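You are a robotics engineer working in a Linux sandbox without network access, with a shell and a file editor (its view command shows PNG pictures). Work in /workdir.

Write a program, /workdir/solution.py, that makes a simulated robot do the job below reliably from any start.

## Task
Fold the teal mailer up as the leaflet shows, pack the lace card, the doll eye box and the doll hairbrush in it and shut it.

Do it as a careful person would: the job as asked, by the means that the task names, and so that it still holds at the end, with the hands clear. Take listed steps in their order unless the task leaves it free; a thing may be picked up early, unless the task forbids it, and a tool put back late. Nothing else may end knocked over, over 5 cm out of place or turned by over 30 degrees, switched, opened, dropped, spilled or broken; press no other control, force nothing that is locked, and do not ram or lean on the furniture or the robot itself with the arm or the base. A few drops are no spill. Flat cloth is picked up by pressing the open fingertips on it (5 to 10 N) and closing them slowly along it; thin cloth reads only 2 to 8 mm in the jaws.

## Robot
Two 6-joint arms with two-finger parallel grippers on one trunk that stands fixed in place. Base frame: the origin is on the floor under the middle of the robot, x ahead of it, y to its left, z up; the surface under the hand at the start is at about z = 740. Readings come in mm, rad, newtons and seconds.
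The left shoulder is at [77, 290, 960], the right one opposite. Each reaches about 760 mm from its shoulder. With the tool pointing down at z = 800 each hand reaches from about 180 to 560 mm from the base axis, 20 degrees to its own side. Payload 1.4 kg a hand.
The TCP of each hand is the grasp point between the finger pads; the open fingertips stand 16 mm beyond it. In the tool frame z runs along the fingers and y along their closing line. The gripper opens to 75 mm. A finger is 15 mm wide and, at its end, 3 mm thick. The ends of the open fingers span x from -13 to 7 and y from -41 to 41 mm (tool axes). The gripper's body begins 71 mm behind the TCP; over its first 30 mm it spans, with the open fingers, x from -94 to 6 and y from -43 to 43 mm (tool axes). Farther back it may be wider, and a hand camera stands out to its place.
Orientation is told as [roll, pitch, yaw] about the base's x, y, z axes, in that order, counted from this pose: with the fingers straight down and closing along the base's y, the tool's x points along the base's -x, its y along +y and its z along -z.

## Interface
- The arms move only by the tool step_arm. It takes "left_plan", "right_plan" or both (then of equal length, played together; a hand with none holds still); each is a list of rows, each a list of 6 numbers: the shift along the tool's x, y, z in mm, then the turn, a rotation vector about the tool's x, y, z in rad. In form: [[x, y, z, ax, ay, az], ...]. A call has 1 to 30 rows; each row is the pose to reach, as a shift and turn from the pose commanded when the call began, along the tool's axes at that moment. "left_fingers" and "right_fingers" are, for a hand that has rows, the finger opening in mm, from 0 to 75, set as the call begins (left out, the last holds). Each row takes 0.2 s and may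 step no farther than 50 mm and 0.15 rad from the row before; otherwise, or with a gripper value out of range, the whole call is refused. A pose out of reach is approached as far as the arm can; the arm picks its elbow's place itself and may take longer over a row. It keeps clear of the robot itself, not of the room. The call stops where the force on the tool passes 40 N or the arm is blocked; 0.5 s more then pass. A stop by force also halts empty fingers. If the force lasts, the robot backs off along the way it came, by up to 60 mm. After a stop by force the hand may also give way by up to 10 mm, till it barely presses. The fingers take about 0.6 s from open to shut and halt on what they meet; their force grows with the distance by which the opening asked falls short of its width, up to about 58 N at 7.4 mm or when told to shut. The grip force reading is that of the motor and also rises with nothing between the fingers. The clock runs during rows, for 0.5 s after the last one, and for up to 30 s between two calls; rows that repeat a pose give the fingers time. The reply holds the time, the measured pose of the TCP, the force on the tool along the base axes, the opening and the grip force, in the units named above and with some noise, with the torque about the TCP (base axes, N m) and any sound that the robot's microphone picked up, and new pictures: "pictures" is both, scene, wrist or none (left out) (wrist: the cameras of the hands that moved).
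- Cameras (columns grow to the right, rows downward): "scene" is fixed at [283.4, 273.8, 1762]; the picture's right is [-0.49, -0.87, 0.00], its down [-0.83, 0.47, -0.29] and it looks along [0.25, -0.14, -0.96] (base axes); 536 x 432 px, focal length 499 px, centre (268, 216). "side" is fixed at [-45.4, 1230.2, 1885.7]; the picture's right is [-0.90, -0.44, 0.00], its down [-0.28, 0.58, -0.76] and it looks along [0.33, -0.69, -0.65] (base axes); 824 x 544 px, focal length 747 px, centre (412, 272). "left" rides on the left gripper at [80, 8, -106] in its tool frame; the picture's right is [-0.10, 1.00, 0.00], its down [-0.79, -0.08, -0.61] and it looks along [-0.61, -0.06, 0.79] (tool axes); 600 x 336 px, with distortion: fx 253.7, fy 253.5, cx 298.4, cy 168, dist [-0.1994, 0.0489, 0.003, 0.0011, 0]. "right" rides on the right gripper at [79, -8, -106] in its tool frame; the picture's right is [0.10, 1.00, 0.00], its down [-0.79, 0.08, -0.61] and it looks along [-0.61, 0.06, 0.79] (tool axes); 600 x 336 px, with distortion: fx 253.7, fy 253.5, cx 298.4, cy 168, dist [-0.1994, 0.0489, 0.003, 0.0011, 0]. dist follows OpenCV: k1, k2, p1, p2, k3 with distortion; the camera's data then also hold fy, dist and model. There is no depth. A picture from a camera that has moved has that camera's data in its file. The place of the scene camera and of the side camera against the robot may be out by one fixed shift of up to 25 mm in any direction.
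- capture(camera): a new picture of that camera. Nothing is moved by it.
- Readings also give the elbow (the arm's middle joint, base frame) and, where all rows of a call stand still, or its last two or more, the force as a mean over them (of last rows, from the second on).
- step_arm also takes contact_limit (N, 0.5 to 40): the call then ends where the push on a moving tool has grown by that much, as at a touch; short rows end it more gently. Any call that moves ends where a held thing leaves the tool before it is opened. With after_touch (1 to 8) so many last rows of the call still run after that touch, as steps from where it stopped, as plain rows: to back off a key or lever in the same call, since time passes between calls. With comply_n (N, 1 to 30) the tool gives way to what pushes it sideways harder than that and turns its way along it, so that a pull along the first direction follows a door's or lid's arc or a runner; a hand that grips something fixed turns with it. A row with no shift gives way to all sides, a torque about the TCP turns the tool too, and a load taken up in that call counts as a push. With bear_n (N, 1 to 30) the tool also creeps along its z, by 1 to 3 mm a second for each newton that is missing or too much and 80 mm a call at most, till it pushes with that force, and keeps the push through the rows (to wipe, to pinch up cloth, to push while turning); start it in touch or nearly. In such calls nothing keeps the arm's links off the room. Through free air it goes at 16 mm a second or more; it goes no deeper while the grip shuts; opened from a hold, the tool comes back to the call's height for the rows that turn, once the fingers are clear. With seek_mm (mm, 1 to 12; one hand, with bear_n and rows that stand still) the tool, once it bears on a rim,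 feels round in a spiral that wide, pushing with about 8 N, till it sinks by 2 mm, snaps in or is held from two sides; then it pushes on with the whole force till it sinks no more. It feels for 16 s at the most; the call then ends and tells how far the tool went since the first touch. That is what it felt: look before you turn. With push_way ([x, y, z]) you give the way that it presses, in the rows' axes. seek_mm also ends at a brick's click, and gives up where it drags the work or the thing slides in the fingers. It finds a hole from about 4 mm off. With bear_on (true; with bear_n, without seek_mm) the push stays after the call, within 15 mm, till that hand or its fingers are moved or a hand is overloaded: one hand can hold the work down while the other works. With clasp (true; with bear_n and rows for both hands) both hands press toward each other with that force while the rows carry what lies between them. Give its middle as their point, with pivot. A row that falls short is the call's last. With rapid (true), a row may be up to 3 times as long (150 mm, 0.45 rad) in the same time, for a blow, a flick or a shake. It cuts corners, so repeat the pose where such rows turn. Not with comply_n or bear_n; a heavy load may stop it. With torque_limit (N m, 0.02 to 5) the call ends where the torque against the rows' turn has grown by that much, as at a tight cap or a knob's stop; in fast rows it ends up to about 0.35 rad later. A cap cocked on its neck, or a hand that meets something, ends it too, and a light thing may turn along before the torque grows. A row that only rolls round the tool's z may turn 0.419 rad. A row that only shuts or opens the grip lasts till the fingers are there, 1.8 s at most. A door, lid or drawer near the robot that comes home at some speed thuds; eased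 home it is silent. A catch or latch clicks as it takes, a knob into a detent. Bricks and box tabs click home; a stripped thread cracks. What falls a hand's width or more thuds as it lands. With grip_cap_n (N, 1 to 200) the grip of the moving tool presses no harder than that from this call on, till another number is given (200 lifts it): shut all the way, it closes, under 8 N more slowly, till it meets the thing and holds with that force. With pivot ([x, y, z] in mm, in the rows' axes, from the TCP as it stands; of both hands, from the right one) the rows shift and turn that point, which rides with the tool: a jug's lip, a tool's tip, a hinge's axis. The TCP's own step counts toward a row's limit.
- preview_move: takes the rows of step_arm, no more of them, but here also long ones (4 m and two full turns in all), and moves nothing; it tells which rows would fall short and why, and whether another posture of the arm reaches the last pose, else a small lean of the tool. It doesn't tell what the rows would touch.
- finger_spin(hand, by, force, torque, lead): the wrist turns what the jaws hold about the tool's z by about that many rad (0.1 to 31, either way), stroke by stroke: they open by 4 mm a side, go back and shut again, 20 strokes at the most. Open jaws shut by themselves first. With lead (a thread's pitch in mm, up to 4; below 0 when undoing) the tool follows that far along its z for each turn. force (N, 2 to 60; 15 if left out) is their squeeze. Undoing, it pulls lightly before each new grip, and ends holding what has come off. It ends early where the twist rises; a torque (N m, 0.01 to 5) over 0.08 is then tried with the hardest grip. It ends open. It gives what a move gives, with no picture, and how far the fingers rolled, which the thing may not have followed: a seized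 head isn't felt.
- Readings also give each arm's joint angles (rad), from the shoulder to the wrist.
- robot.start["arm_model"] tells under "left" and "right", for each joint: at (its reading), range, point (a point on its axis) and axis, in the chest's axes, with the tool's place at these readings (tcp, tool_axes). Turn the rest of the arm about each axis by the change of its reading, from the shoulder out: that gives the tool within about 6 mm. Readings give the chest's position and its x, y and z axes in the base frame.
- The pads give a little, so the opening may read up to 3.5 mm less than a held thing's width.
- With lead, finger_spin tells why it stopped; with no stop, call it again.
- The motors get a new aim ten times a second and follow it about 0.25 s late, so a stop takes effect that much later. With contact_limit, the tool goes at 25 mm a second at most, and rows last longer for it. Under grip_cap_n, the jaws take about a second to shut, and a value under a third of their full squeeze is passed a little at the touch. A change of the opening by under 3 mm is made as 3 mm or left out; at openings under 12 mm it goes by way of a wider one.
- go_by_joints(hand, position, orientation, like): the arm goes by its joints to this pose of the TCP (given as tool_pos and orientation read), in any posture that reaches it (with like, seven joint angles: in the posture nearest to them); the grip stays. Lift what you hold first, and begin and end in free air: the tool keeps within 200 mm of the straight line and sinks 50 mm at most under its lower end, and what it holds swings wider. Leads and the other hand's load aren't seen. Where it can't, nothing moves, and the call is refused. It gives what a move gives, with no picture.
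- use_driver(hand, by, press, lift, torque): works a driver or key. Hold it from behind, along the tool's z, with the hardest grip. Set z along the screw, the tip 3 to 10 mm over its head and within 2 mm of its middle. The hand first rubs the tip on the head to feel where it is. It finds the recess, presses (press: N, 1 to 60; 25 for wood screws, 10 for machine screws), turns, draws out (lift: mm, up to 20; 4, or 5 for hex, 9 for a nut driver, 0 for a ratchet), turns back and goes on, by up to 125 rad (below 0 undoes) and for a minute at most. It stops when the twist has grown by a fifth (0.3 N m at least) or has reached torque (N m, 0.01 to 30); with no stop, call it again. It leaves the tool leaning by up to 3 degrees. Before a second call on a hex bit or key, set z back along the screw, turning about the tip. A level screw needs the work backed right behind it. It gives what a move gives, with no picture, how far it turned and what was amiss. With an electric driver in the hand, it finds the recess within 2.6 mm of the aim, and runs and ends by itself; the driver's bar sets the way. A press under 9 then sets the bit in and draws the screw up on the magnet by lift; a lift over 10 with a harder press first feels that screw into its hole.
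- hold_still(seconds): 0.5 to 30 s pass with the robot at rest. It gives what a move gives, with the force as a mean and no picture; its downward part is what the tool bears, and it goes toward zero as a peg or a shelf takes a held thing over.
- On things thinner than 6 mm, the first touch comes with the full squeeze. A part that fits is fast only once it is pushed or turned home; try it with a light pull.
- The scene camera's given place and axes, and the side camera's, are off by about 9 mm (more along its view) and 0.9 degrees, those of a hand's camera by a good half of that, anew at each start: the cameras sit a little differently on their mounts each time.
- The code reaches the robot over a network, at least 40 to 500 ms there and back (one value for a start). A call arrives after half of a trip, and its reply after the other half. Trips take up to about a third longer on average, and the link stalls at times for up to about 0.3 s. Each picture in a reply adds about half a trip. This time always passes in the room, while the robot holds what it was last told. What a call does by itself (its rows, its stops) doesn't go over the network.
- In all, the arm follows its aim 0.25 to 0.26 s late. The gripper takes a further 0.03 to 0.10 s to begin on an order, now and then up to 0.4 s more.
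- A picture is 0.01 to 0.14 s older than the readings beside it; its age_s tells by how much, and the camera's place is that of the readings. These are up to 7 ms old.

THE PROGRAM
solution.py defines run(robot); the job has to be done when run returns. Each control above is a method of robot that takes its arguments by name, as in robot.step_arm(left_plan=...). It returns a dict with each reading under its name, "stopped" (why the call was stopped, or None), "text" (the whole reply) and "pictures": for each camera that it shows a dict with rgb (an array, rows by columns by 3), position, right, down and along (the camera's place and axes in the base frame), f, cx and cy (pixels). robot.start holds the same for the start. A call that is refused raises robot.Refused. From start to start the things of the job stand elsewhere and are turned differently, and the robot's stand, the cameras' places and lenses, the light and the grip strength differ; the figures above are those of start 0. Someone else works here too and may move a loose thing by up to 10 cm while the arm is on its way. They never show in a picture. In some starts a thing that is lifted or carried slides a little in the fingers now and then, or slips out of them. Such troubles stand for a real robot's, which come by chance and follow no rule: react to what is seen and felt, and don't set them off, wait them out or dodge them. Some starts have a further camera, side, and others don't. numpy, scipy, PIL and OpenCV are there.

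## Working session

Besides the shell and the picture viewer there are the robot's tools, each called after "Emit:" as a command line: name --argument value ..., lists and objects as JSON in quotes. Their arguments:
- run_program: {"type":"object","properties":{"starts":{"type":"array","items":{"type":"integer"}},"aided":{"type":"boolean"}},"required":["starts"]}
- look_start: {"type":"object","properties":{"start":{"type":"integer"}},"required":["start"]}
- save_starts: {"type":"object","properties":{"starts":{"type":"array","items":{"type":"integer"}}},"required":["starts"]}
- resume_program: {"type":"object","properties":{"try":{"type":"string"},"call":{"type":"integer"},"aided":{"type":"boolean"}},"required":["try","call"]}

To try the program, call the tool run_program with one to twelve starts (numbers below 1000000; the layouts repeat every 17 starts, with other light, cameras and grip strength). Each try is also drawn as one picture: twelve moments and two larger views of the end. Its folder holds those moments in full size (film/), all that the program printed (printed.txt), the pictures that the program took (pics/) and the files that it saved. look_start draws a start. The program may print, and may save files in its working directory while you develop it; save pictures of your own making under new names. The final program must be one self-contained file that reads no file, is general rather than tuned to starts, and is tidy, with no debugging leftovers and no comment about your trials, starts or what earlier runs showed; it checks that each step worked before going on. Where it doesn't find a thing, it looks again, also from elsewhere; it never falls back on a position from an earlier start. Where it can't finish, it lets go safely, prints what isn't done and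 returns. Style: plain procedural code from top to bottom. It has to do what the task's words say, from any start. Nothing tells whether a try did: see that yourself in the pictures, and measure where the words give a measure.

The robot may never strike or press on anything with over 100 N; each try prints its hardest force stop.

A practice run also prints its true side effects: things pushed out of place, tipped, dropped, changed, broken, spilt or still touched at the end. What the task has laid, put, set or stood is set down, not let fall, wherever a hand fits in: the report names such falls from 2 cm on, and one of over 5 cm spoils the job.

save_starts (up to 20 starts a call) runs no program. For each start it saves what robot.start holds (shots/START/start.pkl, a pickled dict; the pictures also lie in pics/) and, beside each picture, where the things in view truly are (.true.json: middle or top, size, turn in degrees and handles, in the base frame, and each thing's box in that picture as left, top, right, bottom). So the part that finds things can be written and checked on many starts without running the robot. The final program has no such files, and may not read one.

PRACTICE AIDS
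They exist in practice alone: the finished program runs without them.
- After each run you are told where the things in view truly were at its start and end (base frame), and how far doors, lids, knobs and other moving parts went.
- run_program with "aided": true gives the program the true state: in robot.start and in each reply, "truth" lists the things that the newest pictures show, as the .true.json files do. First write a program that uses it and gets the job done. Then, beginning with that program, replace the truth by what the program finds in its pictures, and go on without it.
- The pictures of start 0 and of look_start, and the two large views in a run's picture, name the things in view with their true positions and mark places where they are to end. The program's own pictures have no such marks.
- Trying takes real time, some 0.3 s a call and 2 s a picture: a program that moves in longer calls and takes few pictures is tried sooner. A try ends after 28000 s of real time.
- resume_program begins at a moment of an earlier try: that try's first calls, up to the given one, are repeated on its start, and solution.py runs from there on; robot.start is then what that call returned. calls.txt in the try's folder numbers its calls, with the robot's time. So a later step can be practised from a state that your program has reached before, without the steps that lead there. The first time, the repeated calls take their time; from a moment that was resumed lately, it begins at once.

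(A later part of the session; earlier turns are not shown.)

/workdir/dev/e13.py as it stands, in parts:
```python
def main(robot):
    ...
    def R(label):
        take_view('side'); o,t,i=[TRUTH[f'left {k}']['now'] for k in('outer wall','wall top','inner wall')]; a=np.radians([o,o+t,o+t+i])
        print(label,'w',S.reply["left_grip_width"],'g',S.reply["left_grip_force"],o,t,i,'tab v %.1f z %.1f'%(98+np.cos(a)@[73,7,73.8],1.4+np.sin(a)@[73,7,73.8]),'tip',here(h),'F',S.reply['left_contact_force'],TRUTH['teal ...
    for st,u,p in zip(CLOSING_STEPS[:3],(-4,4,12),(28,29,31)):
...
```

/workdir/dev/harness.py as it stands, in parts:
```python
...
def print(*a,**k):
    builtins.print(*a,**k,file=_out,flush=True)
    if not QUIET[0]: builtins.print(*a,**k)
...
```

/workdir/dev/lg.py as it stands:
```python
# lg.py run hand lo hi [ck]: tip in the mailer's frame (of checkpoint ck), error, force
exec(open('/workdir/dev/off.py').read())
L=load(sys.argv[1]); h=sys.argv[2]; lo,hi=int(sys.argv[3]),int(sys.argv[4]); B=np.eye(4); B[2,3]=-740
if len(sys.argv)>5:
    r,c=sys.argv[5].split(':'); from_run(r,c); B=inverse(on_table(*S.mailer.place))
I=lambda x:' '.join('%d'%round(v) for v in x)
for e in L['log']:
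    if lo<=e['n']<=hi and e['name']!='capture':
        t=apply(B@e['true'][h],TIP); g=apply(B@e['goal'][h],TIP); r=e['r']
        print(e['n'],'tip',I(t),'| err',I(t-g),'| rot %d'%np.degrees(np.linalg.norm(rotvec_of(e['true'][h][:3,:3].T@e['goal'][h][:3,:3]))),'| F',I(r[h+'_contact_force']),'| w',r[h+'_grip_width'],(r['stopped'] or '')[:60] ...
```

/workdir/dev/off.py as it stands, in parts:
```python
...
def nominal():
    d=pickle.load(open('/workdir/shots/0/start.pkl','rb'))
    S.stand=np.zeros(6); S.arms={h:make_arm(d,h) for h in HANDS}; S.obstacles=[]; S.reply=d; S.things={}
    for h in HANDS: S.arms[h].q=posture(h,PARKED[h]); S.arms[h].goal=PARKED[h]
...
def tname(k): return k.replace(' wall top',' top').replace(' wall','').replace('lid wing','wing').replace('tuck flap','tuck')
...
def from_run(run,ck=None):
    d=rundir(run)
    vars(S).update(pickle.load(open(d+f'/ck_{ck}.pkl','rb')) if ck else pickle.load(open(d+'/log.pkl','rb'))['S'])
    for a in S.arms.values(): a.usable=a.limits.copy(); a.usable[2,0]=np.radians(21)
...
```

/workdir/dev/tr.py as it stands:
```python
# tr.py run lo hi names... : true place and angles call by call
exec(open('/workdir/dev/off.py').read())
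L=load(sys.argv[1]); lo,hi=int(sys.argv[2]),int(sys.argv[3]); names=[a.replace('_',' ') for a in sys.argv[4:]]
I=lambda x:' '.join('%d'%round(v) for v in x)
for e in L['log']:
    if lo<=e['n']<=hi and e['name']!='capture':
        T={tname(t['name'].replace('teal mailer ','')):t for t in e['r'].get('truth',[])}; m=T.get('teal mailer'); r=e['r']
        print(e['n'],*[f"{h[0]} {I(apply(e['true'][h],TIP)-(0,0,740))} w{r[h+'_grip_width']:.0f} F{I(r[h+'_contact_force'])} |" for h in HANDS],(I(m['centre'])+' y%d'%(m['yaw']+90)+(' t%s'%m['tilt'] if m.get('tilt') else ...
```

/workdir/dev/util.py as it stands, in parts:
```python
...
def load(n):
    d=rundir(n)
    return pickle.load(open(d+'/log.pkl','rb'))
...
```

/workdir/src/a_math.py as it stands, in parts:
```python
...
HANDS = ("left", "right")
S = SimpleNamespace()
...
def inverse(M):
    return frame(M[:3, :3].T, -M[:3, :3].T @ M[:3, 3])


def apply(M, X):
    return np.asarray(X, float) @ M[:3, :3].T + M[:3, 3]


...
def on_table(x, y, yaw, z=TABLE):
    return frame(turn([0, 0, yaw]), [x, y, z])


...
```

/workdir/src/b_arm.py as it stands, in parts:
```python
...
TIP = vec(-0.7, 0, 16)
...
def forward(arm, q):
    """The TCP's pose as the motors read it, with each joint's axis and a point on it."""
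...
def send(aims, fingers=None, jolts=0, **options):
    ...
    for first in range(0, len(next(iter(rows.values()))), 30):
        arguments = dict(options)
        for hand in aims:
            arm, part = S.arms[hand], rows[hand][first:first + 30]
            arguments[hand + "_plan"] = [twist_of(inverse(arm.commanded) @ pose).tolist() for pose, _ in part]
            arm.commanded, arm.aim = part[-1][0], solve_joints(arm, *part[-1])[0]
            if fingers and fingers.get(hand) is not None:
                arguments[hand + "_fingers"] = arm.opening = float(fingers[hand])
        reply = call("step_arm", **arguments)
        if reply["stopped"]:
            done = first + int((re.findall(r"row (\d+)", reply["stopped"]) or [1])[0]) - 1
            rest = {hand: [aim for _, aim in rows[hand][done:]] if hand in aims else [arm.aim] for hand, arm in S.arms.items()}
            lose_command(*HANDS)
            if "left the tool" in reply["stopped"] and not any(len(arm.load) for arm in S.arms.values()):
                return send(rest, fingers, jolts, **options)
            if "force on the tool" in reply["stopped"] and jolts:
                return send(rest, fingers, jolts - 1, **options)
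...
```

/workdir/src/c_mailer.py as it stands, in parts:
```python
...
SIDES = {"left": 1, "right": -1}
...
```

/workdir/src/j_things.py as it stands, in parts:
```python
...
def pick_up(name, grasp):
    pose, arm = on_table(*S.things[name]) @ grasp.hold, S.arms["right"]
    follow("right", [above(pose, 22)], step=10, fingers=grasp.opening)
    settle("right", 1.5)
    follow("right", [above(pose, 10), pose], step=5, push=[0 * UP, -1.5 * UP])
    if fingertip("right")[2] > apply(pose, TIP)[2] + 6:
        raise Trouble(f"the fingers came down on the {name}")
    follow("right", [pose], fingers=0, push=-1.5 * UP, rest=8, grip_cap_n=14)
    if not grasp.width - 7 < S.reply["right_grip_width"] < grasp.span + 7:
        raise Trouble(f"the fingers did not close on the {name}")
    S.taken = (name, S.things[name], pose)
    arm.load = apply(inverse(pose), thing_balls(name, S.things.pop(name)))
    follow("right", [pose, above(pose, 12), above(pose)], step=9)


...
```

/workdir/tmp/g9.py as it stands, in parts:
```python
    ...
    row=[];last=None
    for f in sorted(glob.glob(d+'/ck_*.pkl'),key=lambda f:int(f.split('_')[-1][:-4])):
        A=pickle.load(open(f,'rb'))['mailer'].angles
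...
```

View /workdir/runs/102_start109/film.png

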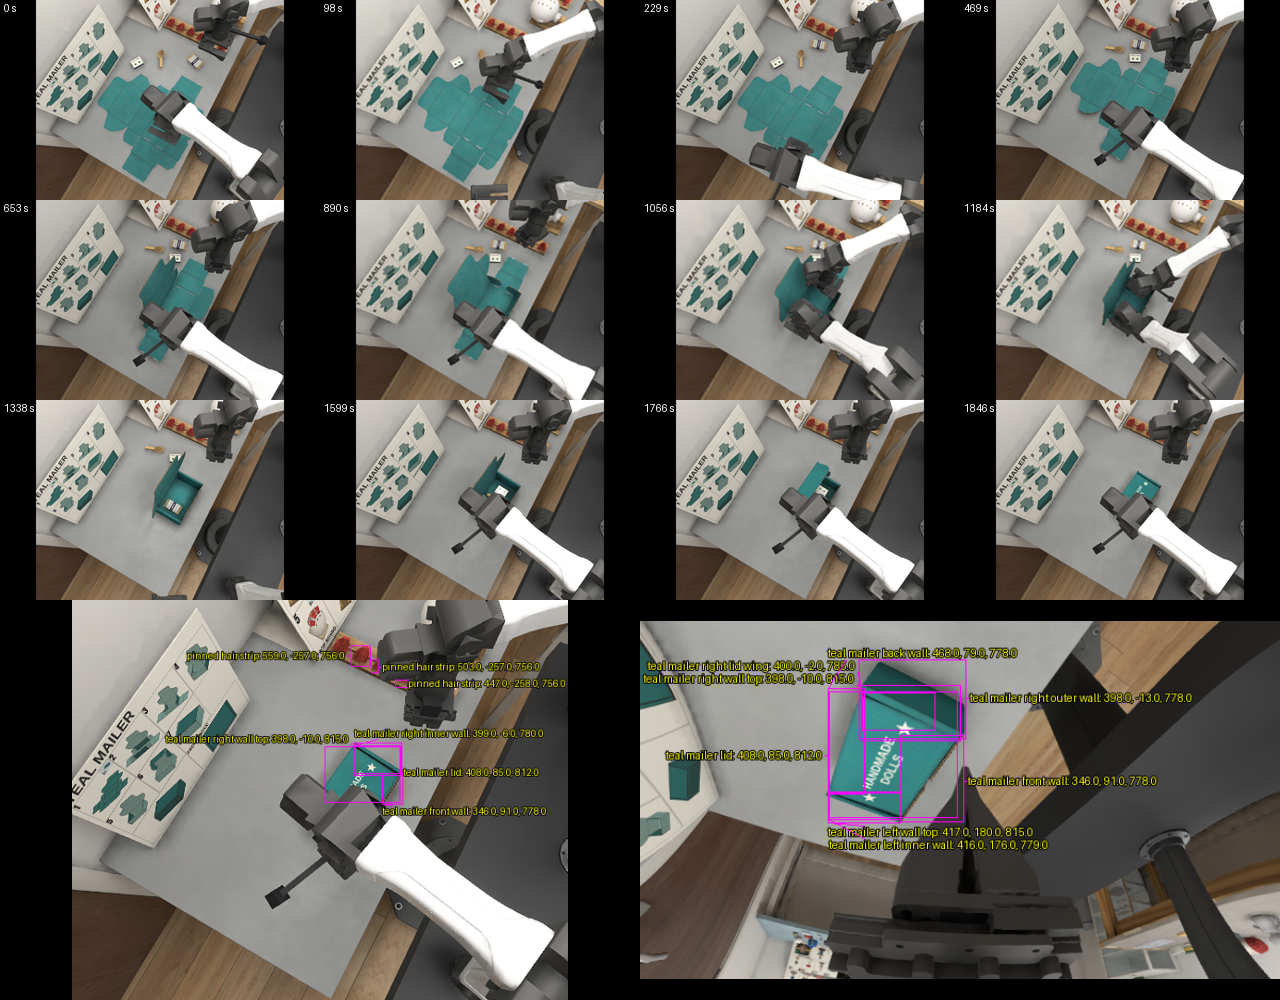

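```bash
cd /workdir && cut -c1-190 runs/102_start109/out.txt | grep -v '^  find' | sed -n '1,8p;22,50p'; python3 dev/lg.py 102.109 right 132 141 | cut -c1-150
```

```text
ready 24 station 460 -256 ck 110
  pick[119] c0.0 p29 t180 w44 card:r70(-12 -1 -1)
clear_way t199 (388 213 -4) off -13 -1 0 s100  ck 134
STOPPED 139 stopped in row 7 (right hand): the force on the tool passed its limit at 40 N (the readings are from after the stop); the commanded pose is now the measured one
  pick[139] c1.5 p29 t165 w45 rush:r87(-12 4 -1)
  at 139 ['put_aside', 'pick_up', 'pick_up', 'follow', 'send'] Backing off: stopped in row 7 (right hand): the force on the tool passed its limit at 40 N (the readings are from after the sto
clear_way t228 (388 214 -4) off -13 -0 0 s100  ck 151
  pick[157] c2.9 p44 t0 w41  box:r81(-14 -0 -2)
fold t784 (393 116 -1) off -14 0 -0 s96 front=79/78 LBear=-1/-6 RFear=-0/-6 raise_~9 fold_f~5 ck 472
fold t840 (392 116 -1) off -15 0 -0 s98 LBear=-1/-6 RFear=85/85 fold_e~7 ck 500
fold t893 (392 116 -1) off -15 0 -0 s97 back=67/68 LBear=-1/-6 RBear=84/84 fold_e~6 ck 529
fold t945 (392 116 -1) off -15 0 -0 s96 LFear=87/87 fold_e~10 ck 557
fold t997 (392 116 -1) off -14 0 -0 s97 LBear=85/85 fold_e~5 ck 585
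fold_side t1003 (392 116 -1) off -14 0 -0 s98 LFear=87/87 LBear=85/85 RFear=85/85 RBear=84/84 ck 592
  SOUND 653 heard: click, click
fold t1116 (397 121 -1) off -15 -0 0 s96 front=90/89 back=88/88 LBear=84/90 Lwing=21/20 Louter=91/90 Ltop=91/90 Linner=90/89 raise_~5 pull_w~11 latch_~7 releas~12 ck 673
fold_side t1124 (398 120 -1) off -14 -1 0 s96 LBear=84/90 RFear=85/85 RBear=84/84 ck 680
  SOUND 738 heard: click, click
fold t1247 (402 121 -0) off -14 0 -0 s96 RBear=84/90 Router=90/90 Rtop=97/80 Rinner=90/99 raise_~5 latch_~8 ck 755
slide_box t1283 (386 75 -0) off -14 -1 -0 s97 RBear=84/90 Rtop=97/79 Rinner=89/100 ck 780
  pick[788] c0.0 p29 t0 w44 card:r73(-13 1 1)
pack t1338 (387 79 -2) off -12 -0 -0 s97 RFear=84/90 RBear=84/90 Rtop=97/79 Rinner=89/100 ck 807
  pick[817] c2.0 p36 t90 w52  box:r83(-13 1 -1)
pack t1393 (386 78 -2) off -13 -1 -0 s96 RBear=84/90 Rtop=98/79 Rinner=89/100 ck 833
  pick[843] c0.0 p29 t0 w40  box:r78(-13 0 1)
pack t1453 (384 76 -0) off -14 -1 -0 s98 RBear=84/90 Rtop=98/79 Rinner=88/100 ck 861
  pick[871] c0.0 p29 t180 w13 rush:r87(-12 2 -1)
pack t1512 (389 77 -1) off -14 0 0 s99 RFear=84/90 RBear=85/90 Rtop=98/79 Rinner=88/100 ck 889
hold_for_ t1536 (395 86 -6) off -13 -1 0 s96 RFear=84/90 RBear=85/90 Rtop=98/79 Rinner=88/102 ck -
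fold t1599 (396 87 -5) off -14 -0 1 s96 Lwing=95/94 Rtop=99/77 Rinner=87/102 fold_w~6 ck 946
hold_for_ t1624 (396 85 -6) off -14 1 -0 s95 Rtop=99/77 ck -
fold t1682 (399 84 -6) off -14 0 -0 s97 Ltop=92/86 Rwing=91/90 Rtop=99/77 Rinner=87/102 fold_w~4 ck 1005
hold_for_ t1709 (395 85 -5) off -15 1 -0 s95 Ltop=92/86 Rtop=100/77 ck -
fold t1766 (397 84 -5) off -13 -0 0 s96 tuck=62/61 Ltop=92/85 Rtop=100/77 Rinner=86/103 bend_t~12 ck 1061
shut_lid t1823 (395 84 -5) off -14 -0 -0 s99 lid=85/88 tuck=94/92 Ltop=92/85 Rtop=100/76 Rinner=86/103 lead_c~13 ck 1098
fold t1843 (394 85 -6) off -13 -0 0 s99 lid=85 Ltop=92/85 Rtop=100/76 Rinner=85/103 press_~10 ck 1115
END front=89 back=91 lid=91 tuck=88? LFear=90 LBear=90? Lwing=94 Louter=90 Ltop=85 Linner=94 RFear=90 RBear=90 Rwing=90 Router=90 Rtop=76 Rinner=103
134 tip 331 -53 231 | err 0 -1 1 | rot 0 | F -1 0 -2 | w 0.0  
135 tip 538 -58 49 | err 0 -1 -1 | rot 0 | F -10 -3 0 | w 74.9  
137 tip 545 -51 25 | err -2 -1 -2 | rot 0 | F 0 0 0 | w 45.1  
138 tip 546 -49 27 | err -1 0 0 | rot 0 | F -10 -4 1 | w 45.1  
139 tip 550 -48 5 | err -1 -1 1 | rot 0 | F 6 2 3 | w 44.9 stopped in row 7 (right hand): the force on the tool passed  
140 tip 548 -47 4 | err -3 0 -1 | rot 0 | F 8 2 0 | w 44.9  
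141 tip 545 -89 97 | err 1 0 2 | rot 0 | F 0 0 -2 | w 45.1  
```

```bash
cd /workdir && python3 dev/tr.py 102.109 728 748 right_top right_inner right_outer | cut -c1-200; echo;  python3 dev/tr.py 102.102 640 700 right_top right_inner right_outer | cut -c1-200 | grep -B8 -A8 "inner=9[0-9]" | tail -24
```

```text
728 l 392 211 39 w9 F-1 1 0 | r 406 24 9 w14 F-4 -2 22 | 416 117 742 y-1 right top=69 right inner=107 right outer=90 
729 l 392 211 39 w9 F-2 2 -1 | r 405 23 9 w14 F0 3 20 | 416 117 742 y-1 right top=70 right inner=106 right outer=90 
730 l 393 211 39 w9 F-2 1 0 | r 407 24 11 w14 F-3 0 18 | 416 117 742 y-1 right top=69 right inner=107 right outer=90 
731 l 393 211 39 w9 F-2 0 1 | r 407 24 11 w14 F1 4 14 | 416 117 742 y-1 right top=70 right inner=106 right outer=90 
732 l 393 211 39 w9 F-2 2 0 | r 406 23 10 w11 F-2 -1 19 | 416 117 742 y-1 right top=69 right inner=110 right outer=90 
733 l 393 212 39 w9 F1 0 0 | r 407 22 11 w9 F-5 -4 17 | 416 118 742 y-1 right top=70 right inner=110 right outer=90 
734 l 393 213 39 w9 F0 0 0 | r 406 22 10 w9 F-2 0 20 | 416 118 742 y-1 right top=70 right inner=110 right outer=90 
735 l 393 213 39 w9 F0 -1 0 | r 405 22 9 w9 F0 1 22 | 416 118 742 y-1 right top=70 right inner=110 right outer=90 
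736 l 393 212 39 w9 F-1 1 0 | r 406 23 9 w9 F-5 -3 22 | 416 118 742 y-1 right top=70 right inner=110 right outer=90 
737 l 393 212 39 w9 F-1 1 0 | r 405 22 9 w9 F0 3 19 | 416 118 742 y-1 right top=70 right inner=110 right outer=90 
738 l 393 212 39 w9 F-2 1 1 | r 405 23 8 w14 F-1 3 21 | 416 118 742 y-1 right top=80 right inner=99 right outer=90 CLICKCLICK
739 l 393 212 39 w9 F-3 1 1 | r 407 24 9 w14 F-2 2 18 | 416 118 742 y-1 right top=80 right inner=99 right outer=90 
740 l 393 211 39 w9 F-1 2 0 | r 408 24 10 w14 F-2 0 14 | 416 118 742 y-1 right top=80 right inner=99 right outer=90 
741 l 392 211 39 w9 F-2 2 0 | r 410 24 13 w14 F1 1 -1 | 416 118 742 y-1 right top=80 right inner=99 right outer=90 
742 l 393 211 39 w9 F-2 2 1 | r 410 23 15 w26 F-2 -1 -1 | 416 118 742 y-1 right top=80 right inner=99 right outer=90 
743 l 393 211 39 w9 F-3 2 1 | r 374 27 92 w26 F0 0 -2 | 416 118 742 y-1 right top=80 right inner=99 right outer=90 
744 l 390 216 40 w9 F2 -3 -2 | r 374 27 92 w26 F0 0 -1 | 416 121 742 y0 right top=80 right inner=99 right outer=90 
745 l 395 215 41 w40 F-3 1 1 | r 374 27 92 w26 F0 -1 -2 | 416 121 741 y0 right top=80 right inner=99 right outer=90 
746 l 395 215 103 w40 F0 0 -2 | r 374 27 92 w26 F1 -1 -2 | 416 121 741 y0 right top=80 right inner=99 right outer=90 
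747 l 375 269 166 w40 F-5 0 -3 | r 374 27 93 w26 F0 0 -1 | 416 121 741 y0 right top=80 right inner=99 right outer=90 
748 l 357 280 229 w0 F-3 -1 -2 | r 375 27 93 w26 F1 0 -2 | 416 121 741 y0 right top=80 right inner=99 right outer=90 

673 l 349 278 228 w0 F2 1 0 | r 379 -23 40 w9 F2 3 -2 | 376 73 742 y0 right top=89 right inner=91 right outer=90 
674 l 349 278 228 w0 F2 0 1 | r 380 -24 41 w9 F2 1 -3 | 377 71 742 y0 t1 right top=89 right inner=91 right outer=90 
675 l 349 278 228 w0 F2 -1 0 | r 381 -25 42 w9 F0 1 -2 | 378 71 743 y0 right top=89 right inner=91 right outer=90 
676 l 349 278 228 w0 F1 0 1 | r 382 -24 42 w9 F2 1 -1 | 379 72 743 y0 right top=89 right inner=91 right outer=90 
677 l 349 278 228 w0 F1 -1 0 | r 380 -23 40 w9 F-1 -2 1 | 377 74 742 y0 right top=89 right inner=91 right outer=90 
678 l 349 278 228 w0 F2 1 1 | r 379 -22 40 w9 F1 2 1 | 377 74 742 y0 right top=89 right inner=91 right outer=90 
679 l 349 278 228 w0 F2 -1 1 | r 380 -22 41 w9 F-1 0 -3 | 377 74 742 y0 right top=89 right inner=91 right outer=90 
680 l 349 278 228 w0 F2 0 1 | r 381 -23 43 w40 F1 2 0 | 377 74 741 y0 right top=88 right inner=91 right outer=90 
681 l 349 278 228 w0 F1 -1 1 | r 382 -23 102 w40 F-1 0 -2 | 377 74 741 y0 right top=88 right inner=91 right outer=90 
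682 l 346 232 227 w0 F-2 1 -2 | r 382 -23 103 w40 F-1 -1 -1 | 377 74 741 y0 right top=88 right inner=91 right outer=90 
683 l 346 232 228 w0 F-3 2 -1 | r 357 -72 163 w40 F1 1 -2 | 377 74 741 y0 right top=88 right inner=91 right outer=90 
684 l 346 232 228 w0 F-2 2 -2 | r 345 -88 231 w0 F0 1 -2 | 377 74 741 y0 right top=88 right outer=90 
685 l 346 232 228 w0 F-1 2 -2 | r 345 -88 231 w0 F0 0 -2 | 377 74 741 y0 right top=88 right outer=90 
689 l 347 232 228 w0 F-2 2 -1 | r 346 -88 231 w0 F0 1 -2 | 377 74 741 y0 right top=88 right outer=90 
690 l 347 231 228 w0 F-2 2 -1 | r 580 -106 50 w74 F0 0 1 | 377 74 741 y0 right outer=90 
692 l 347 231 228 w0 F-2 2 0 | r 591 -99 34 w74 F0 -1 2 | 377 74 741 y0 right outer=90 
693 l 347 231 228 w0 F-2 2 0 | r 586 -100 26 w74 F-1 -2 1 | 377 74 741 y0 right outer=90 
694 l 347 231 228 w0 F-2 0 0 | r 591 -99 4 w74 F-10 -2 2 | 377 74 741 y0 right outer=90 
695 l 347 231 228 w0 F-2 1 -1 | r 586 -99 0 w44 F3 1 -2 | 377 74 741 y0 right outer=90 
696 l 347 231 228 w0 F-2 2 0 | r 580 -102 46 w44 F6 2 -2 | 377 74 741 y0 right outer=90 
697 l 347 231 228 w0 F-2 2 0 | r 362 -301 131 w44 F3 0 1 | 377 74 741 y0 
698 l 347 231 228 w0 F-2 1 0 | r 410 -119 49 w44 F3 1 0 | 377 74 741 y0 right top=88 right inner=91 right outer=90 
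699 l 347 231 228 w0 F-1 1 -1 | r 409 -121 16 w44 F0 0 2 | 377 74 741 y0 right top=88 right inner=91 right outer=90 
700 l 347 231 228 w0 F0 0 1 | r 411 -120 18 w44 F3 1 -2 | 377 74 741 y0 right top=88 right inner=91 right outer=90 
```

```bash
cd /workdir && python3 dev/tr.py 102.113 388 398 front | cut -c1-200; cut -c1-190 runs/102_start113/out.txt | grep -v '^  find' | sed -n '8,20p'; echo; cut -c1-190 runs/102_start118/out.txt | grep -v '^  find' | sed -n '14,32p';  python3 dev/tr.py 102.118 553 577 front back right_front_ear right_back_ear  2>&1 | cut -c1-220
```

```text
388 l 336 176 58 w0 F-6 -2 2 | r 421 157 1 w0 F0 1 13 | 398 116 741 y-1 front=99 
389 l 347 176 55 w0 F-6 -2 5 | r 421 157 1 w0 F1 1 12 | 398 116 741 y-1 front=112 
390 l 355 177 51 w0 F-5 -1 2 | r 421 157 1 w0 F-1 1 13 | 398 116 741 y-1 front=121 
391 l 363 177 46 w0 F-3 -1 6 | r 421 157 1 w0 F-1 2 14 | 398 116 741 y-1 front=131 
392 l 367 178 42 w0 F-3 -1 8 | r 421 157 1 w0 F1 2 13 | 398 116 741 y-1 front=136 
393 l 370 178 39 w0 F-6 1 10 | r 421 157 1 w0 F-1 1 12 | 398 116 741 y-1 front=140 
394 l 372 178 36 w0 F-13 0 17 | r 421 157 1 w0 F1 1 12 | 399 115 741 y-1 front=144 
395 l 371 171 44 w0 F0 -2 1 | r 427 159 6 w0 F1 -1 0 | 405 111 741 y-2 front=134 
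396 l 372 172 43 w0 F0 0 1 | r 427 159 6 w0 F-1 0 0 | 405 111 741 y-2 front=134 
397 l 343 218 113 w0 F1 -1 -2 | r 427 158 6 w0 F-1 -1 0 | 413 116 741 y-7 front=78 
398 l 342 218 113 w0 F0 -2 -2 | r 427 158 6 w0 F-1 -1 1 | 413 116 741 y-7 front=78 
fold t418 (374 101 -7) off -6 2 0 s94 back=44/43 lift_b~6 ck 252
slide_bla t453 (379 117 1) off -7 2 1 s96  ck 271
fold t522 (364 120 5) off -6 2 0 s89 back=80/80 LBear=-0/-8 RBear=0/-8 bend_b~9 ck 311
  sure 313 58 93
slide_bla t552 (381 109 -1) off -7 2 0 s93 LBear=-0/-8 RBear=-0/-8 ck 329
fold t584 (382 107 -1) off -6 2 0 s93 LBear=-0/-8 RBear=-0/-8 Rinner=14/16 ck 348
slide_bla t626 (391 117 -0) off -6 2 -0 s95 LBear=-1/-8 RBear=-1/-8 ck 368
STOPPED 395 stopped in row 1 (right hand): the force on the tool passed its limit at 40 N (the readings are from after the stop); the commanded pose is now the measured one
  at 395 ['fold_front_wall', 'sweep', 'guide', 'guide', 'follow', 'send'] Backing off: stopped in row 1 (right hand): the force on the tool passed its limit at 40 N (the readings are from af
fold t685 (407 118 -6) off -6 2 1 s96 front=78/77 LBear=-1/-7 RFear=0/-5 RBear=-1/-7 raise_~7 fold_f~12 ck 408
slide_bla t723 (388 111 -1) off -7 2 1 s97 LBear=-1/-7 RBear=-2/-7 ck 426
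fold t779 (389 112 -1) off -6 3 1 s97 RFear=86/87 RBear=-2/-7 fold_e~6 ck 453
fold t834 (388 112 -1) off -7 3 1 s98 LBear=-2/-7 RBear=82/83 fold_e~5 ck 482

fold t690 (395 117 -1) off 4 3 0 s94 front=79/78 LBear=-0/-7 RFear=0/-6 RBear=-1/-7 raise_~7 fold_f~3 ck 412
fold t744 (395 117 -1) off 4 3 0 s97 LBear=-1/-7 RFear=85/86 RBear=-1/-7 fold_e~6 ck 440
fold t797 (395 116 -1) off 4 2 0 s97 back=65/65 LBear=-1/-7 RBear=82/83 fold_e~6 ck 469
fold t845 (396 116 -1) off 5 2 0 s96 LFear=87/88 fold_e~9 ck 496
fold t896 (396 116 -1) off 5 2 0 s97 LBear=84/84 fold_e~5 ck 524
fold_side t902 (395 116 -1) off 4 2 0 s97 LFear=87/88 LBear=84/84 RFear=85/86 RBear=83/83 ck 531
  at 575 ['fold_side', 'pull_walls_up', 'guide', 'guide'] Backing off: the right fingers are held up
fold t995 (391 105 3) off 4 3 0 s56,6,13,11,97 front=80/79 back=80/80 Lwing=21/20 Louter=48/47 Linner=40/44 Rinner=9 raise_~5 pull_w~23 ck 594
fold_side t1008 (391 105 3) off 4 3 0 s97 RFear=84/86 RBear=81/83 ck 601
slide_bla t1048 (388 116 0) off 4 2 0 s97 Rinner=9/16 ck 619
STOPPED 681 stopped in row 3 (left hand): the force on the tool passed its limit at 40 N (the readings are from after the stop); the commanded pose is now the measured one
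  SOUND 692 heard: click, click
fold t1190 (390 119 -1) off 4 2 -0 s95 front=89/88 back=89/89 LFear=84/90 LBear=84/90 Louter=91/90 Ltop=91/90 Linner=90/90 Rinner=9/16 raise_~7 pull_w~4 latch_~9 releas~9 ck 711
fold_side t1197 (390 120 -1) off 4 3 -0 s95 LBear=84/90 RFear=84/86 RBear=82/83 ck 718
  SOUND 767 heard: click, click
fold t1300 (395 119 -1) off 5 3 1 s95 RFear=84/90 RBear=83/90 Router=90/90 Rtop=97/90 Rinner=90/90 raise_~5 latch_~6 ck 786
slide_box t1336 (385 76 0) off 5 2 0 s97 RBear=84/90 Rtop=97/89 ck 811
  pick[821] c0.0 p29 t0 w44 card:r66(9 3 1) card:r63(8 4 -1)
pack t1392 (385 80 -2) off 6 3 0 s90 RFear=84/90 RBear=84/90 Rtop=97/89 ck 840
553 l 387 203 89 w74 F2 0 3 | r 385 86 2 w0 F-1 -1 13 | 391 114 741 y-1 front=72 back=65 right front ear=86 right back ear=83 
554 l 387 203 89 w74 F0 0 3 | r 384 85 55 w0 F0 0 -2 | 391 114 741 y-1 front=72 back=65 right front ear=86 right back ear=83 
555 l 387 203 89 w74 F0 0 3 | r 372 31 186 w0 F-1 0 0 | 391 114 741 y-1 front=72 back=65 right front ear=86 
556 l 387 203 89 w74 F0 0 3 | r 399 20 101 w75 F-5 -4 -1 | 391 114 741 y-1 front=72 right front ear=86 right back ear=83 
557 l 387 203 89 w74 F1 0 3 | r 398 19 80 w75 F0 1 1 | 391 114 741 y-1 front=72 right front ear=86 right back ear=83 
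558 l 387 203 89 w74 F0 0 2 | r 396 19 78 w75 F-3 -4 0 | 391 114 741 y-1 front=72 right front ear=86 right back ear=83 
559 l 387 203 89 w74 F0 0 2 | r 399 20 80 w75 F-1 0 -3 | 391 114 741 y-1 front=72 right front ear=86 right back ear=83 
560 l 387 203 88 w74 F0 1 3 | r 399 19 80 w75 F4 5 -1 | 391 114 741 y-1 front=72 right front ear=86 right back ear=83 
561 l 387 203 88 w74 F0 0 3 | r 399 18 81 w75 F0 0 0 | 391 114 741 y-1 front=72 right front ear=86 right back ear=83 
562 l 387 203 88 w74 F0 1 2 | r 398 20 75 w75 F0 -2 7 | 391 114 741 y-1 front=72 right front ear=86 right back ear=82 
563 l 387 203 88 w74 F1 1 3 | r 398 20 75 w75 F-3 -2 7 | 391 114 741 y-1 front=72 right front ear=86 right back ear=82 
564 l 387 203 88 w74 F0 0 2 | r 398 20 75 w75 F-7 -3 8 | 391 114 741 y-1 front=72 right front ear=86 right back ear=82 
565 l 387 203 88 w74 F1 1 3 | r 397 20 75 w75 F1 2 12 | 391 114 742 y-1 front=72 right front ear=86 right back ear=81 
566 l 387 204 88 w74 F0 0 2 | r 391 13 71 w70 F-1 0 12 | 392 114 741 y-1 right front ear=85 right back ear=73 
567 l 387 204 88 w74 F0 0 2 | r 391 13 71 w67 F-3 -2 12 | 392 114 741 y-1 right front ear=85 right back ear=72 
568 l 388 204 88 w74 F0 1 2 | r 391 13 70 w63 F0 1 13 | 392 114 741 y-1 right front ear=85 right back ear=72 
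569 l 387 203 88 w74 F0 0 2 | r 391 14 69 w58 F-1 0 14 | 392 114 741 y-1 right front ear=85 right back ear=73 
570 l 387 203 88 w74 F0 1 2 | r 392 14 69 w55 F0 1 12 | 392 114 741 y-1 right front ear=86 right back ear=73 
571 l 387 204 88 w74 F0 0 2 | r 394 14 67 w50 F-4 -3 16 | 392 114 741 y-1 right front ear=87 right back ear=74 
572 l 387 204 88 w74 F0 1 2 | r 393 17 67 w46 F-1 -2 16 | 392 114 741 y-1 right front ear=88 right back ear=76 
573 l 387 204 88 w74 F0 1 2 | r 393 18 66 w43 F-5 -5 17 | 392 114 741 y-1 right front ear=90 right back ear=77 
574 l 387 204 88 w74 F0 0 4 | r 393 29 65 w38 F-1 0 16 | 392 114 741 y-1 right front ear=104 right back ear=92 
575 l 387 204 88 w74 F-1 0 2 | r 393 43 60 w34 F-3 3 14 | 392 114 741 y-1 front=87 right front ear=123 right back ear=112 
576 l 387 204 88 w74 F1 1 3 | r 391 46 63 w35 F-1 1 2 | 392 114 741 y-1 front=86 right front ear=123 right back ear=112 
577 l 387 204 88 w74 F-1 1 2 | r 391 24 155 w35 F-2 -2 -3 | 392 114 741 y-1 front=80 right front ear=86 right back ear=83 
```

```bash
cd /workdir && cat dev/tr.py; cat > tmp/st1.py <<'EOF'
import sys; sys.path.insert(0,'dev')
from off import *
import os
for d in sorted(glob.glob('runs/10[02]_start*')):
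    L=pickle.load(open(d+'/log.pkl','rb')); log=L['log']; byn={e['n']:e for e in log}
    def T(e,name):
        for t in e['r'].get('truth',[]):
            if tname(t['name'].replace('teal mailer ',''))==name: return t
    cks=sorted(int(f.split('ck_')[1][:-4]) for f in glob.glob(d+'/ck_*.pkl'))
    for e in log:
        if 'click' in e['r']['text'].split('heard')[-1] and 'heard' in e['r']['text']:
            h='left' if e['true']['left'][2,3]<e['true']['right'][2,3] else 'right'
            ck=min([c for c in cks if c>e['n']]); M=on_table(*pickle.load(open(d+f'/ck_{ck}.pkl','rb'))['mailer'].place)
            out=[]
            for n in range(e['n']-1,e['n']+5):
                x=byn[n]; P=inverse(M)@x['true'][h]; t=T(x,h+' top')
                if x['r'][h+'_contact_force'][2]>8: out.append('%s:p%.0f r%.0f z%.0f w%.0f F%.0f'%('%.0f'%t['now'] if t else '-',np.degrees(np.arctan2(P[0,2],-P[2,2])),SIDES[h]*np.degrees(np.arcsin(P[1,2])),apply(P,TIP)[2],x['r'][h+'_grip_width'],x['r'][h+'_contact_force'][2]))
            print(d[5:],h[0],e['n'],' | '.join(out))
EOF
python3 tmp/st1.py
```

```text
# tr.py run lo hi names... : true place and angles call by call
exec(open('/workdir/dev/off.py').read())
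L=load(sys.argv[1]); lo,hi=int(sys.argv[2]),int(sys.argv[3]); names=[a.replace('_',' ') for a in sys.argv[4:]]
I=lambda x:' '.join('%d'%round(v) for v in x)
for e in L['log']:
    if lo<=e['n']<=hi and e['name']!='capture':
        T={tname(t['name'].replace('teal mailer ','')):t for t in e['r'].get('truth',[])}; m=T.get('teal mailer'); r=e['r']
        print(e['n'],*[f"{h[0]} {I(apply(e['true'][h],TIP)-(0,0,740))} w{r[h+'_grip_width']:.0f} F{I(r[h+'_contact_force'])} |" for h in HANDS],(I(m['centre'])+' y%d'%(m['yaw']+90)+(' t%s'%m['tilt'] if m.get('tilt') else '')) if m else '-',*[f"{k}={T[k].get('now',0):.0f}" if 'now' in T[k] else f"{k}={I(T[k]['centre'])}" for k in names if k in T],'CLICK'*r['text'].count('click'))
100_start1 l 610 79:p32 r1 z12 w9 F24 | 80:p32 r1 z9 w9 F26 | 91:p32 r1 z8 w14 F27 | 91:p32 r1 z10 w14 F21 | 91:p32 r1 z11 w14 F19 | 91:p32 r1 z11 w14 F20
100_start1 r 690 75:p33 r0 z12 w9 F15 | 80:p33 r0 z11 w9 F22 | 90:p33 r1 z8 w13 F25 | 90:p33 r1 z8 w13 F22 | 90:p33 r-0 z11 w13 F11
100_start10 l 600 72:p32 r0 z9 w9 F27 | 90:p32 r-0 z9 w13 F27 | 89:p32 r-0 z7 w13 F26 | 89:p32 r-0 z12 w13 F11 | 89:p32 r-0 z12 w13 F12 | 89:p32 r-0 z12 w13 F11
100_start10 r 682 72:p33 r1 z12 w9 F17 | 80:p33 r1 z11 w9 F20 | 82:p33 r1 z9 w13 F25 | 88:p33 r1 z9 w13 F25 | 90:p33 r0 z12 w13 F13
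100_start15 l 489 69:p32 r1 z12 w9 F22 | 80:p32 r1 z10 w9 F26 | 91:p32 r1 z8 w13 F27 | 91:p32 r0 z8 w13 F23 | 90:p32 r0 z10 w13 F18 | 90:p32 r0 z10 w13 F19
100_start15 r 568 80:p32 r0 z9 w9 F17 | 80:p33 r-0 z9 w9 F17 | 89:p32 r0 z6 w13 F21 | 90:p32 r-0 z6 w13 F18 | 90:p32 r-0 z10 w13 F12
100_start2 l 860 72:p32 r1 z9 w9 F26 | 90:p32 r1 z7 w14 F26 | 90:p32 r1 z8 w14 F23 | 90:p32 r1 z10 w14 F19 | 90:p32 r1 z10 w14 F20 | 91:p32 r0 z10 w14 F18
100_start2 r 937 70:p32 r0 z11 w14 F16 | 80:p32 r1 z10 w9 F18 | 87:p32 r1 z7 w14 F22 | 89:p32 r1 z6 w13 F18 | 89:p33 r0 z10 w14 F10
100_start6 l 570 72:p31 r1 z7 w8 F28 | 83:p32 r1 z11 w13 F18 | 90:p31 r1 z6 w13 F27 | 90:p33 r1 z11 w13 F14 | 90:p33 r1 z11 w14 F12
100_start6 r 641 77:p32 r1 z7 w9 F24 | 86:p32 r0 z7 w13 F20 | 86:p33 r0 z8 w13 F18 | 86:p33 r0 z10 w13 F10
102_start102 l 563 72:p31 r1 z7 w9 F29 | 84:p32 r1 z11 w14 F23 | 90:p32 r1 z5 w13 F27 | 90:p33 r1 z11 w13 F11 | 90:p33 r1 z11 w14 F11
102_start102 r 645 73:p33 r0 z12 w9 F26 | 90:p33 r0 z11 w14 F25 | 90:p33 r0 z9 w14 F24 | 90:p33 r-0 z12 w14 F14
102_start105 l 577 80:p32 r1 z12 w9 F21 | 80:p32 r1 z12 w9 F22 | 90:p31 r0 z8 w13 F27 | 90:p32 r0 z10 w13 F25 | 90:p32 r0 z11 w13 F22 | 90:p32 r0 z11 w13 F23
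102_start105 r 649 73:p33 r1 z10 w9 F25 | 90:p33 r0 z8 w13 F24 | 90:p33 r0 z9 w13 F20 | 90:p33 r-0 z11 w13 F12
102_start106 l 594 75:p32 r0 z8 w9 F27 | 88:p32 r0 z10 w13 F21 | 90:p31 r1 z6 w13 F27 | 90:p32 r0 z12 w13 F13 | 90:p32 r0 z12 w13 F12 | 90:p32 r0 z12 w13 F12
102_start106 r 687 76:p33 r0 z11 w9 F20 | 80:p33 r1 z10 w9 F23 | 90:p33 r1 z7 w13 F20 | 90:p33 r0 z9 w13 F20 | 90:p33 r-0 z11 w13 F12
102_start109 l 653 78:p32 r1 z10 w9 F25 | 80:p32 r1 z8 w9 F27 | 84:p32 r0 z9 w13 F20 | 91:p31 r1 z6 w13 F27 | 91:p33 r0 z11 w13 F11 | 91:p33 r0 z11 w13 F12
102_start109 r 738 70:p32 r1 z9 w9 F19 | 80:p32 r1 z8 w14 F21 | 80:p32 r1 z9 w14 F18 | 80:p32 r1 z10 w14 F14
102_start113 l 603 71:p32 r1 z14 w9 F21 | 80:p32 r2 z12 w9 F25 | 91:p32 r2 z9 w13 F27 | 91:p31 r2 z7 w13 F28 | 91:p33 r1 z13 w13 F13 | 91:p33 r1 z13 w13 F14
102_start113 r 683 78:p33 r0 z10 w9 F20 | 80:p33 r0 z9 w9 F22 | 91:p32 r0 z7 w13 F20 | 91:p33 r0 z9 w13 F19 | 90:p33 r-0 z11 w13 F11
102_start118 l 692 75:p32 r1 z8 w9 F27 | 90:p32 r1 z7 w14 F30 | 90:p33 r1 z10 w14 F25 | 90:p33 r1 z11 w14 F25 | 90:p33 r1 z11 w14 F25 | 90:p33 r1 z11 w14 F26
102_start118 r 767 76:p33 r0 z10 w9 F27 | 90:p33 r0 z9 w13 F25 | 90:p33 r-0 z8 w13 F22 | 91:p33 r-0 z10 w13 F16
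```

```bash
cd /workdir && cat > tmp/st2.py <<'EOF'
import sys; sys.path.insert(0,'dev')
from off import *
nominal()
for run,h,lo,hi in (('102.109','right',735,741),('102.109','left',652,657),('102.102','right',644,648)):
    for e in load(run)['log']:
        if lo<=e['n']<=hi:
            a=S.arms[h]; print(run,h,e['n'],np.round(1000*(e['aim'][h]-e['q'][h])),'lead %.0f'%np.linalg.norm(forward(a,e['aim'][h])[0][:3,3]-forward(a,e['q'][h])[0][:3,3]),e['r'][h+'_contact_force'])
# all blocked stops, and the greatest lags without one
rows=[]
for d in sorted(glob.glob('runs/0[6-9]*_start*')+glob.glob('runs/10*_start*')):
    try: log=pickle.load(open(d+'/log.pkl','rb'))['log']
    except Exception: continue
    for e in log:
        if 'aim' not in e: break
        st=e['r'].get('stopped') or ''
        for h in HANDS:
            lag=abs(e['aim'][h]-e['q'][h]); 
            if 'blocked' in st and h in st[:40]: print('BLOCKED',d[5:],e['n'],h,st[:90])
            elif not st and lag.max()>.165: rows.append((round(lag.max(),3),int(lag.argmax()),round(np.linalg.norm(forward(S.arms[h],e['aim'][h])[0][:3,3]-forward(S.arms[h],e['q'][h])[0][:3,3])),d[5:],e['n']))
print(sorted(rows)[::-1][:12]); print(sorted(rows,key=lambda r:-r[2])[:8])
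EOF
python3 tmp/st2.py
```

```text
102.109 right 735 [ -7. 118.  69.  64. -10. -19.] lead 99 [-0.5, 1.0, 22.4]
102.109 right 736 [ -8. 123.  59.  67. -11. -19.] lead 98 [-4.8, -2.8, 22.4]
102.109 right 737 [ -7.  98.  79.  68. -16. -20.] lead 95 [0.4, 2.7, 18.7]
102.109 right 738 [ -9. 115.  73.  83. -13. -21.] lead 104 [-1.1, 2.7, 21.2]
102.109 right 739 [ -9.  98.  52.  83. -18. -21.] lead 87 [-2.1, 1.5, 18.1]
102.109 right 740 [ -7.  77.  43.  39. -14. -15.] lead 64 [-2.3, -0.1, 13.8]
102.109 right 741 [ -3. -13.   8. -12.  -8.  -4.] lead 5 [0.8, 1.1, -1.0]
102.109 left 652 [  3. 100.  40.  92. -28. -16.] lead 76 [-3.6, 0.8, 25.2]
102.109 left 653 [ -2. 100.  52. 103. -28. -16.] lead 84 [-2.7, 0.8, 27.3]
102.109 left 654 [ -4.  76.  54. 107. -18. -12.] lead 78 [1.3, -1.6, 19.7]
102.109 left 655 [ -7. 102.  51. 113. -22. -13.] lead 87 [-2.6, -0.8, 27.1]
102.109 left 656 [ -4.  40.  39.  54. -17.  -8.] lead 46 [-0.2, -1.1, 10.9]
102.109 left 657 [ -4.  41.  38.  53. -17.  -8.] lead 46 [0.6, -1.5, 12.5]
102.102 right 644 [ -5. 137.  59.  42. -27.  22.] lead 95 [-3.6, -2.2, 26.5]
102.102 right 645 [ -8. 127.  65.  32. -29.  12.] lead 91 [-3.7, -1.9, 25.4]
102.102 right 646 [ -7. 116.  77.  46. -29.  -2.] lead 94 [1.2, 3.9, 23.7]
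102.102 right 647 [ -7.  73.  29.  26. -18.  -6.] lead 51 [-2.2, 0.0, 13.9]
102.102 right 648 [ -2. -13.   5.  15.  -2.  -4.] lead 5 [2.9, 4.4, -2.7]
BLOCKED 067_start14 677 right stopped in row 2 (right hand): the arm was blocked (hand on something outside); the comman
BLOCKED 072_start14 869 right stopped in row 22 (right hand): the arm was blocked (arm near the robot's body); the comma
BLOCKED 074_start14 1238 left stopped in row 2 (left hand): the arm was blocked (hand on something outside); the command
BLOCKED 082_start2 278 left stopped in row 9 (left hand): the arm was blocked (hand on something outside); the command
BLOCKED 084_start3 795 right stopped in row 27 (right hand): the arm was blocked; the commanded pose is now the measure
BLOCKED 084_start3 799 right stopped in row 5 (right hand): the arm was blocked (hand on something outside); the comman
BLOCKED 100_start1 850 right stopped in row 2 (right hand): the arm was blocked (forearm on something outside); the com
[(np.float64(1.52), 3, 224, '066_start14', 495), (np.float64(1.518), 3, 224, '066_start14', 540), (np.float64(1.518), 3, 223, '066_start14', 525), (np.float64(1.516), 3, 223, '066_start14', 510), (np.float64(1.298), 2, 285, '074_start14', 1242), (np.float64(0.669), 5, 227, '073_start14', 945), (np.float64(0.382), 3, 105, '099_start13', 650), (np.float64(0.378), 3, 105, '082_start5', 198), (np.float64(0.351), 3, 108, '086_start2', 616), (np.float64(0.351), 3, 108, '086_start2', 615), (np.float64(0.351), 3, 108, '086_start2', 614), (np.float64(0.351), 3, 108, '086_start2', 613)]
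[(np.float64(1.298), 2, 285, '074_start14', 1242), (np.float64(0.669), 5, 227, '073_start14', 945), (np.float64(1.52), 3, 224, '066_start14', 495), (np.float64(1.518), 3, 224, '066_start14', 540), (np.float64(1.516), 3, 223, '066_start14', 510), (np.float64(1.518), 3, 223, '066_start14', 525), (np.float64(0.171), 3, 115, '082_start5', 184), (np.float64(0.35), 3, 108, '086_start2', 611)]
```

```bash
cd /workdir && cat > tmp/st3.py <<'EOF'
import sys; sys.path.insert(0,'dev')
from off import *
for d in sorted(glob.glob('runs/10[02]_start*')):
    log=pickle.load(open(d+'/log.pkl','rb'))['log']
    def T(e,name):
        for t in e['r'].get('truth',[]):
            if tname(t['name'].replace('teal mailer ',''))==name: return t.get('now')
    cks=sorted(int(f.split('ck_')[1][:-4]) for f in glob.glob(d+'/ck_*.pkl'))
    # front wall: last steps
    fr=[(e['n'],T(e,'front'),e['r']['left_contact_force']) for e in log if (T(e,'front') or 0)>137 and e['name']=='step_arm']
    s=' '.join('%.1f(%.0f,%.0f)'%(a,F[0],F[2]) for n,a,F in fr)
    out=[]
    for i,e in enumerate(log):
        if e['name']=='step_arm' and 33<e['r']['right_grip_width']<36.5 and e['r']['right_contact_force'][2]>9 and log[i-1]['r']['right_grip_width']>36.5 and e['n']<900:
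            ck=max([c for c in cks if c<e['n']]); M=on_table(*pickle.load(open(d+f'/ck_{ck}.pkl','rb'))['mailer'].place)
            out.append([ '%d %d %d'%tuple(np.round(apply(inverse(M)@log[i+k]['true']['right'],TIP))) for k in (-10,-6,-3,0,1,4)])
    print(d[5:],s,out)
EOF
python3 tmp/st3.py
```

```text
100_start1 140.0(-6,9) 143.6(-11,15) 144.1(-13,20) [['-3 -102 72', '-1 -101 69', '-1 -97 66', '2 -95 63', '2 -95 63', '1 -95 63']]
100_start10 140.2(-6,9) 143.2(-10,13) 144.0(-13,19) [['1 -98 73', '-2 -100 70', '0 -99 66', '2 -84 62', '2 -85 62', '2 -85 62']]
100_start11  []
100_start15 139.9(-7,9) 143.2(-10,12) 143.9(-13,19) [['-3 -102 72', '-2 -101 69', '-1 -97 66', '-1 -95 63', '-2 -95 62', '-2 -95 62']]
100_start16  []
100_start2 139.0(-8,8) 143.6(-11,16) 144.2(-13,17) [['-1 -101 72', '-2 -101 61', '-6 -100 58', '-7 -103 54', '-7 -103 56', '-5 -116 149'], ['-2 -100 71', '-2 -101 69', '-1 -99 66', '-1 -92 61', '-1 -93 61', '-1 -93 61']]
100_start6 138.9(-5,9) 142.9(-12,16) 143.6(-12,19) [['-1 -99 72', '-1 -100 69', '-1 -99 65', '0 -97 63', '0 -97 63', '0 -96 63']]
102_start102 138.8(-5,5) 143.2(-11,14) 144.0(-13,20) [['0 -97 74', '0 -99 70', '0 -98 67', '1 -97 64', '1 -97 64', '1 -97 64']]
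102_start105 139.2(-8,8) 143.3(-10,15) 143.7(-10,14) [['4 -98 74', '0 -100 70', '1 -99 67', '0 -95 64', '0 -95 63', '0 -95 63']]
102_start106 140.4(-8,10) 143.6(-12,17) 144.1(-15,22) [['1 -99 73', '-2 -100 68', '0 -97 66', '1 -84 61', '1 -85 62', '1 -86 62']]
102_start109 139.6(-6,6) 143.4(-9,15) 144.0(-13,20) [['-5 -103 71', '-1 -101 69', '7 -93 66', '6 -95 62', '5 -95 61', '5 -95 61']]
102_start113 140.2(-6,10) 143.6(-13,17) [['-4 -102 73', '-2 -100 69', '1 -95 66', '1 -95 63', '1 -95 62', '1 -94 62']]
102_start118 140.0(-8,9) 143.6(-11,15) 144.2(-14,21) [['3 -96 75', '-3 -102 69', '-1 -100 67', '-2 -73 60', '-3 -71 63', '-2 -93 156'], ['-1 -98 73', '0 -99 69', '-1 -98 66', '0 -95 63', '0 -95 64', '0 -94 63']]
```

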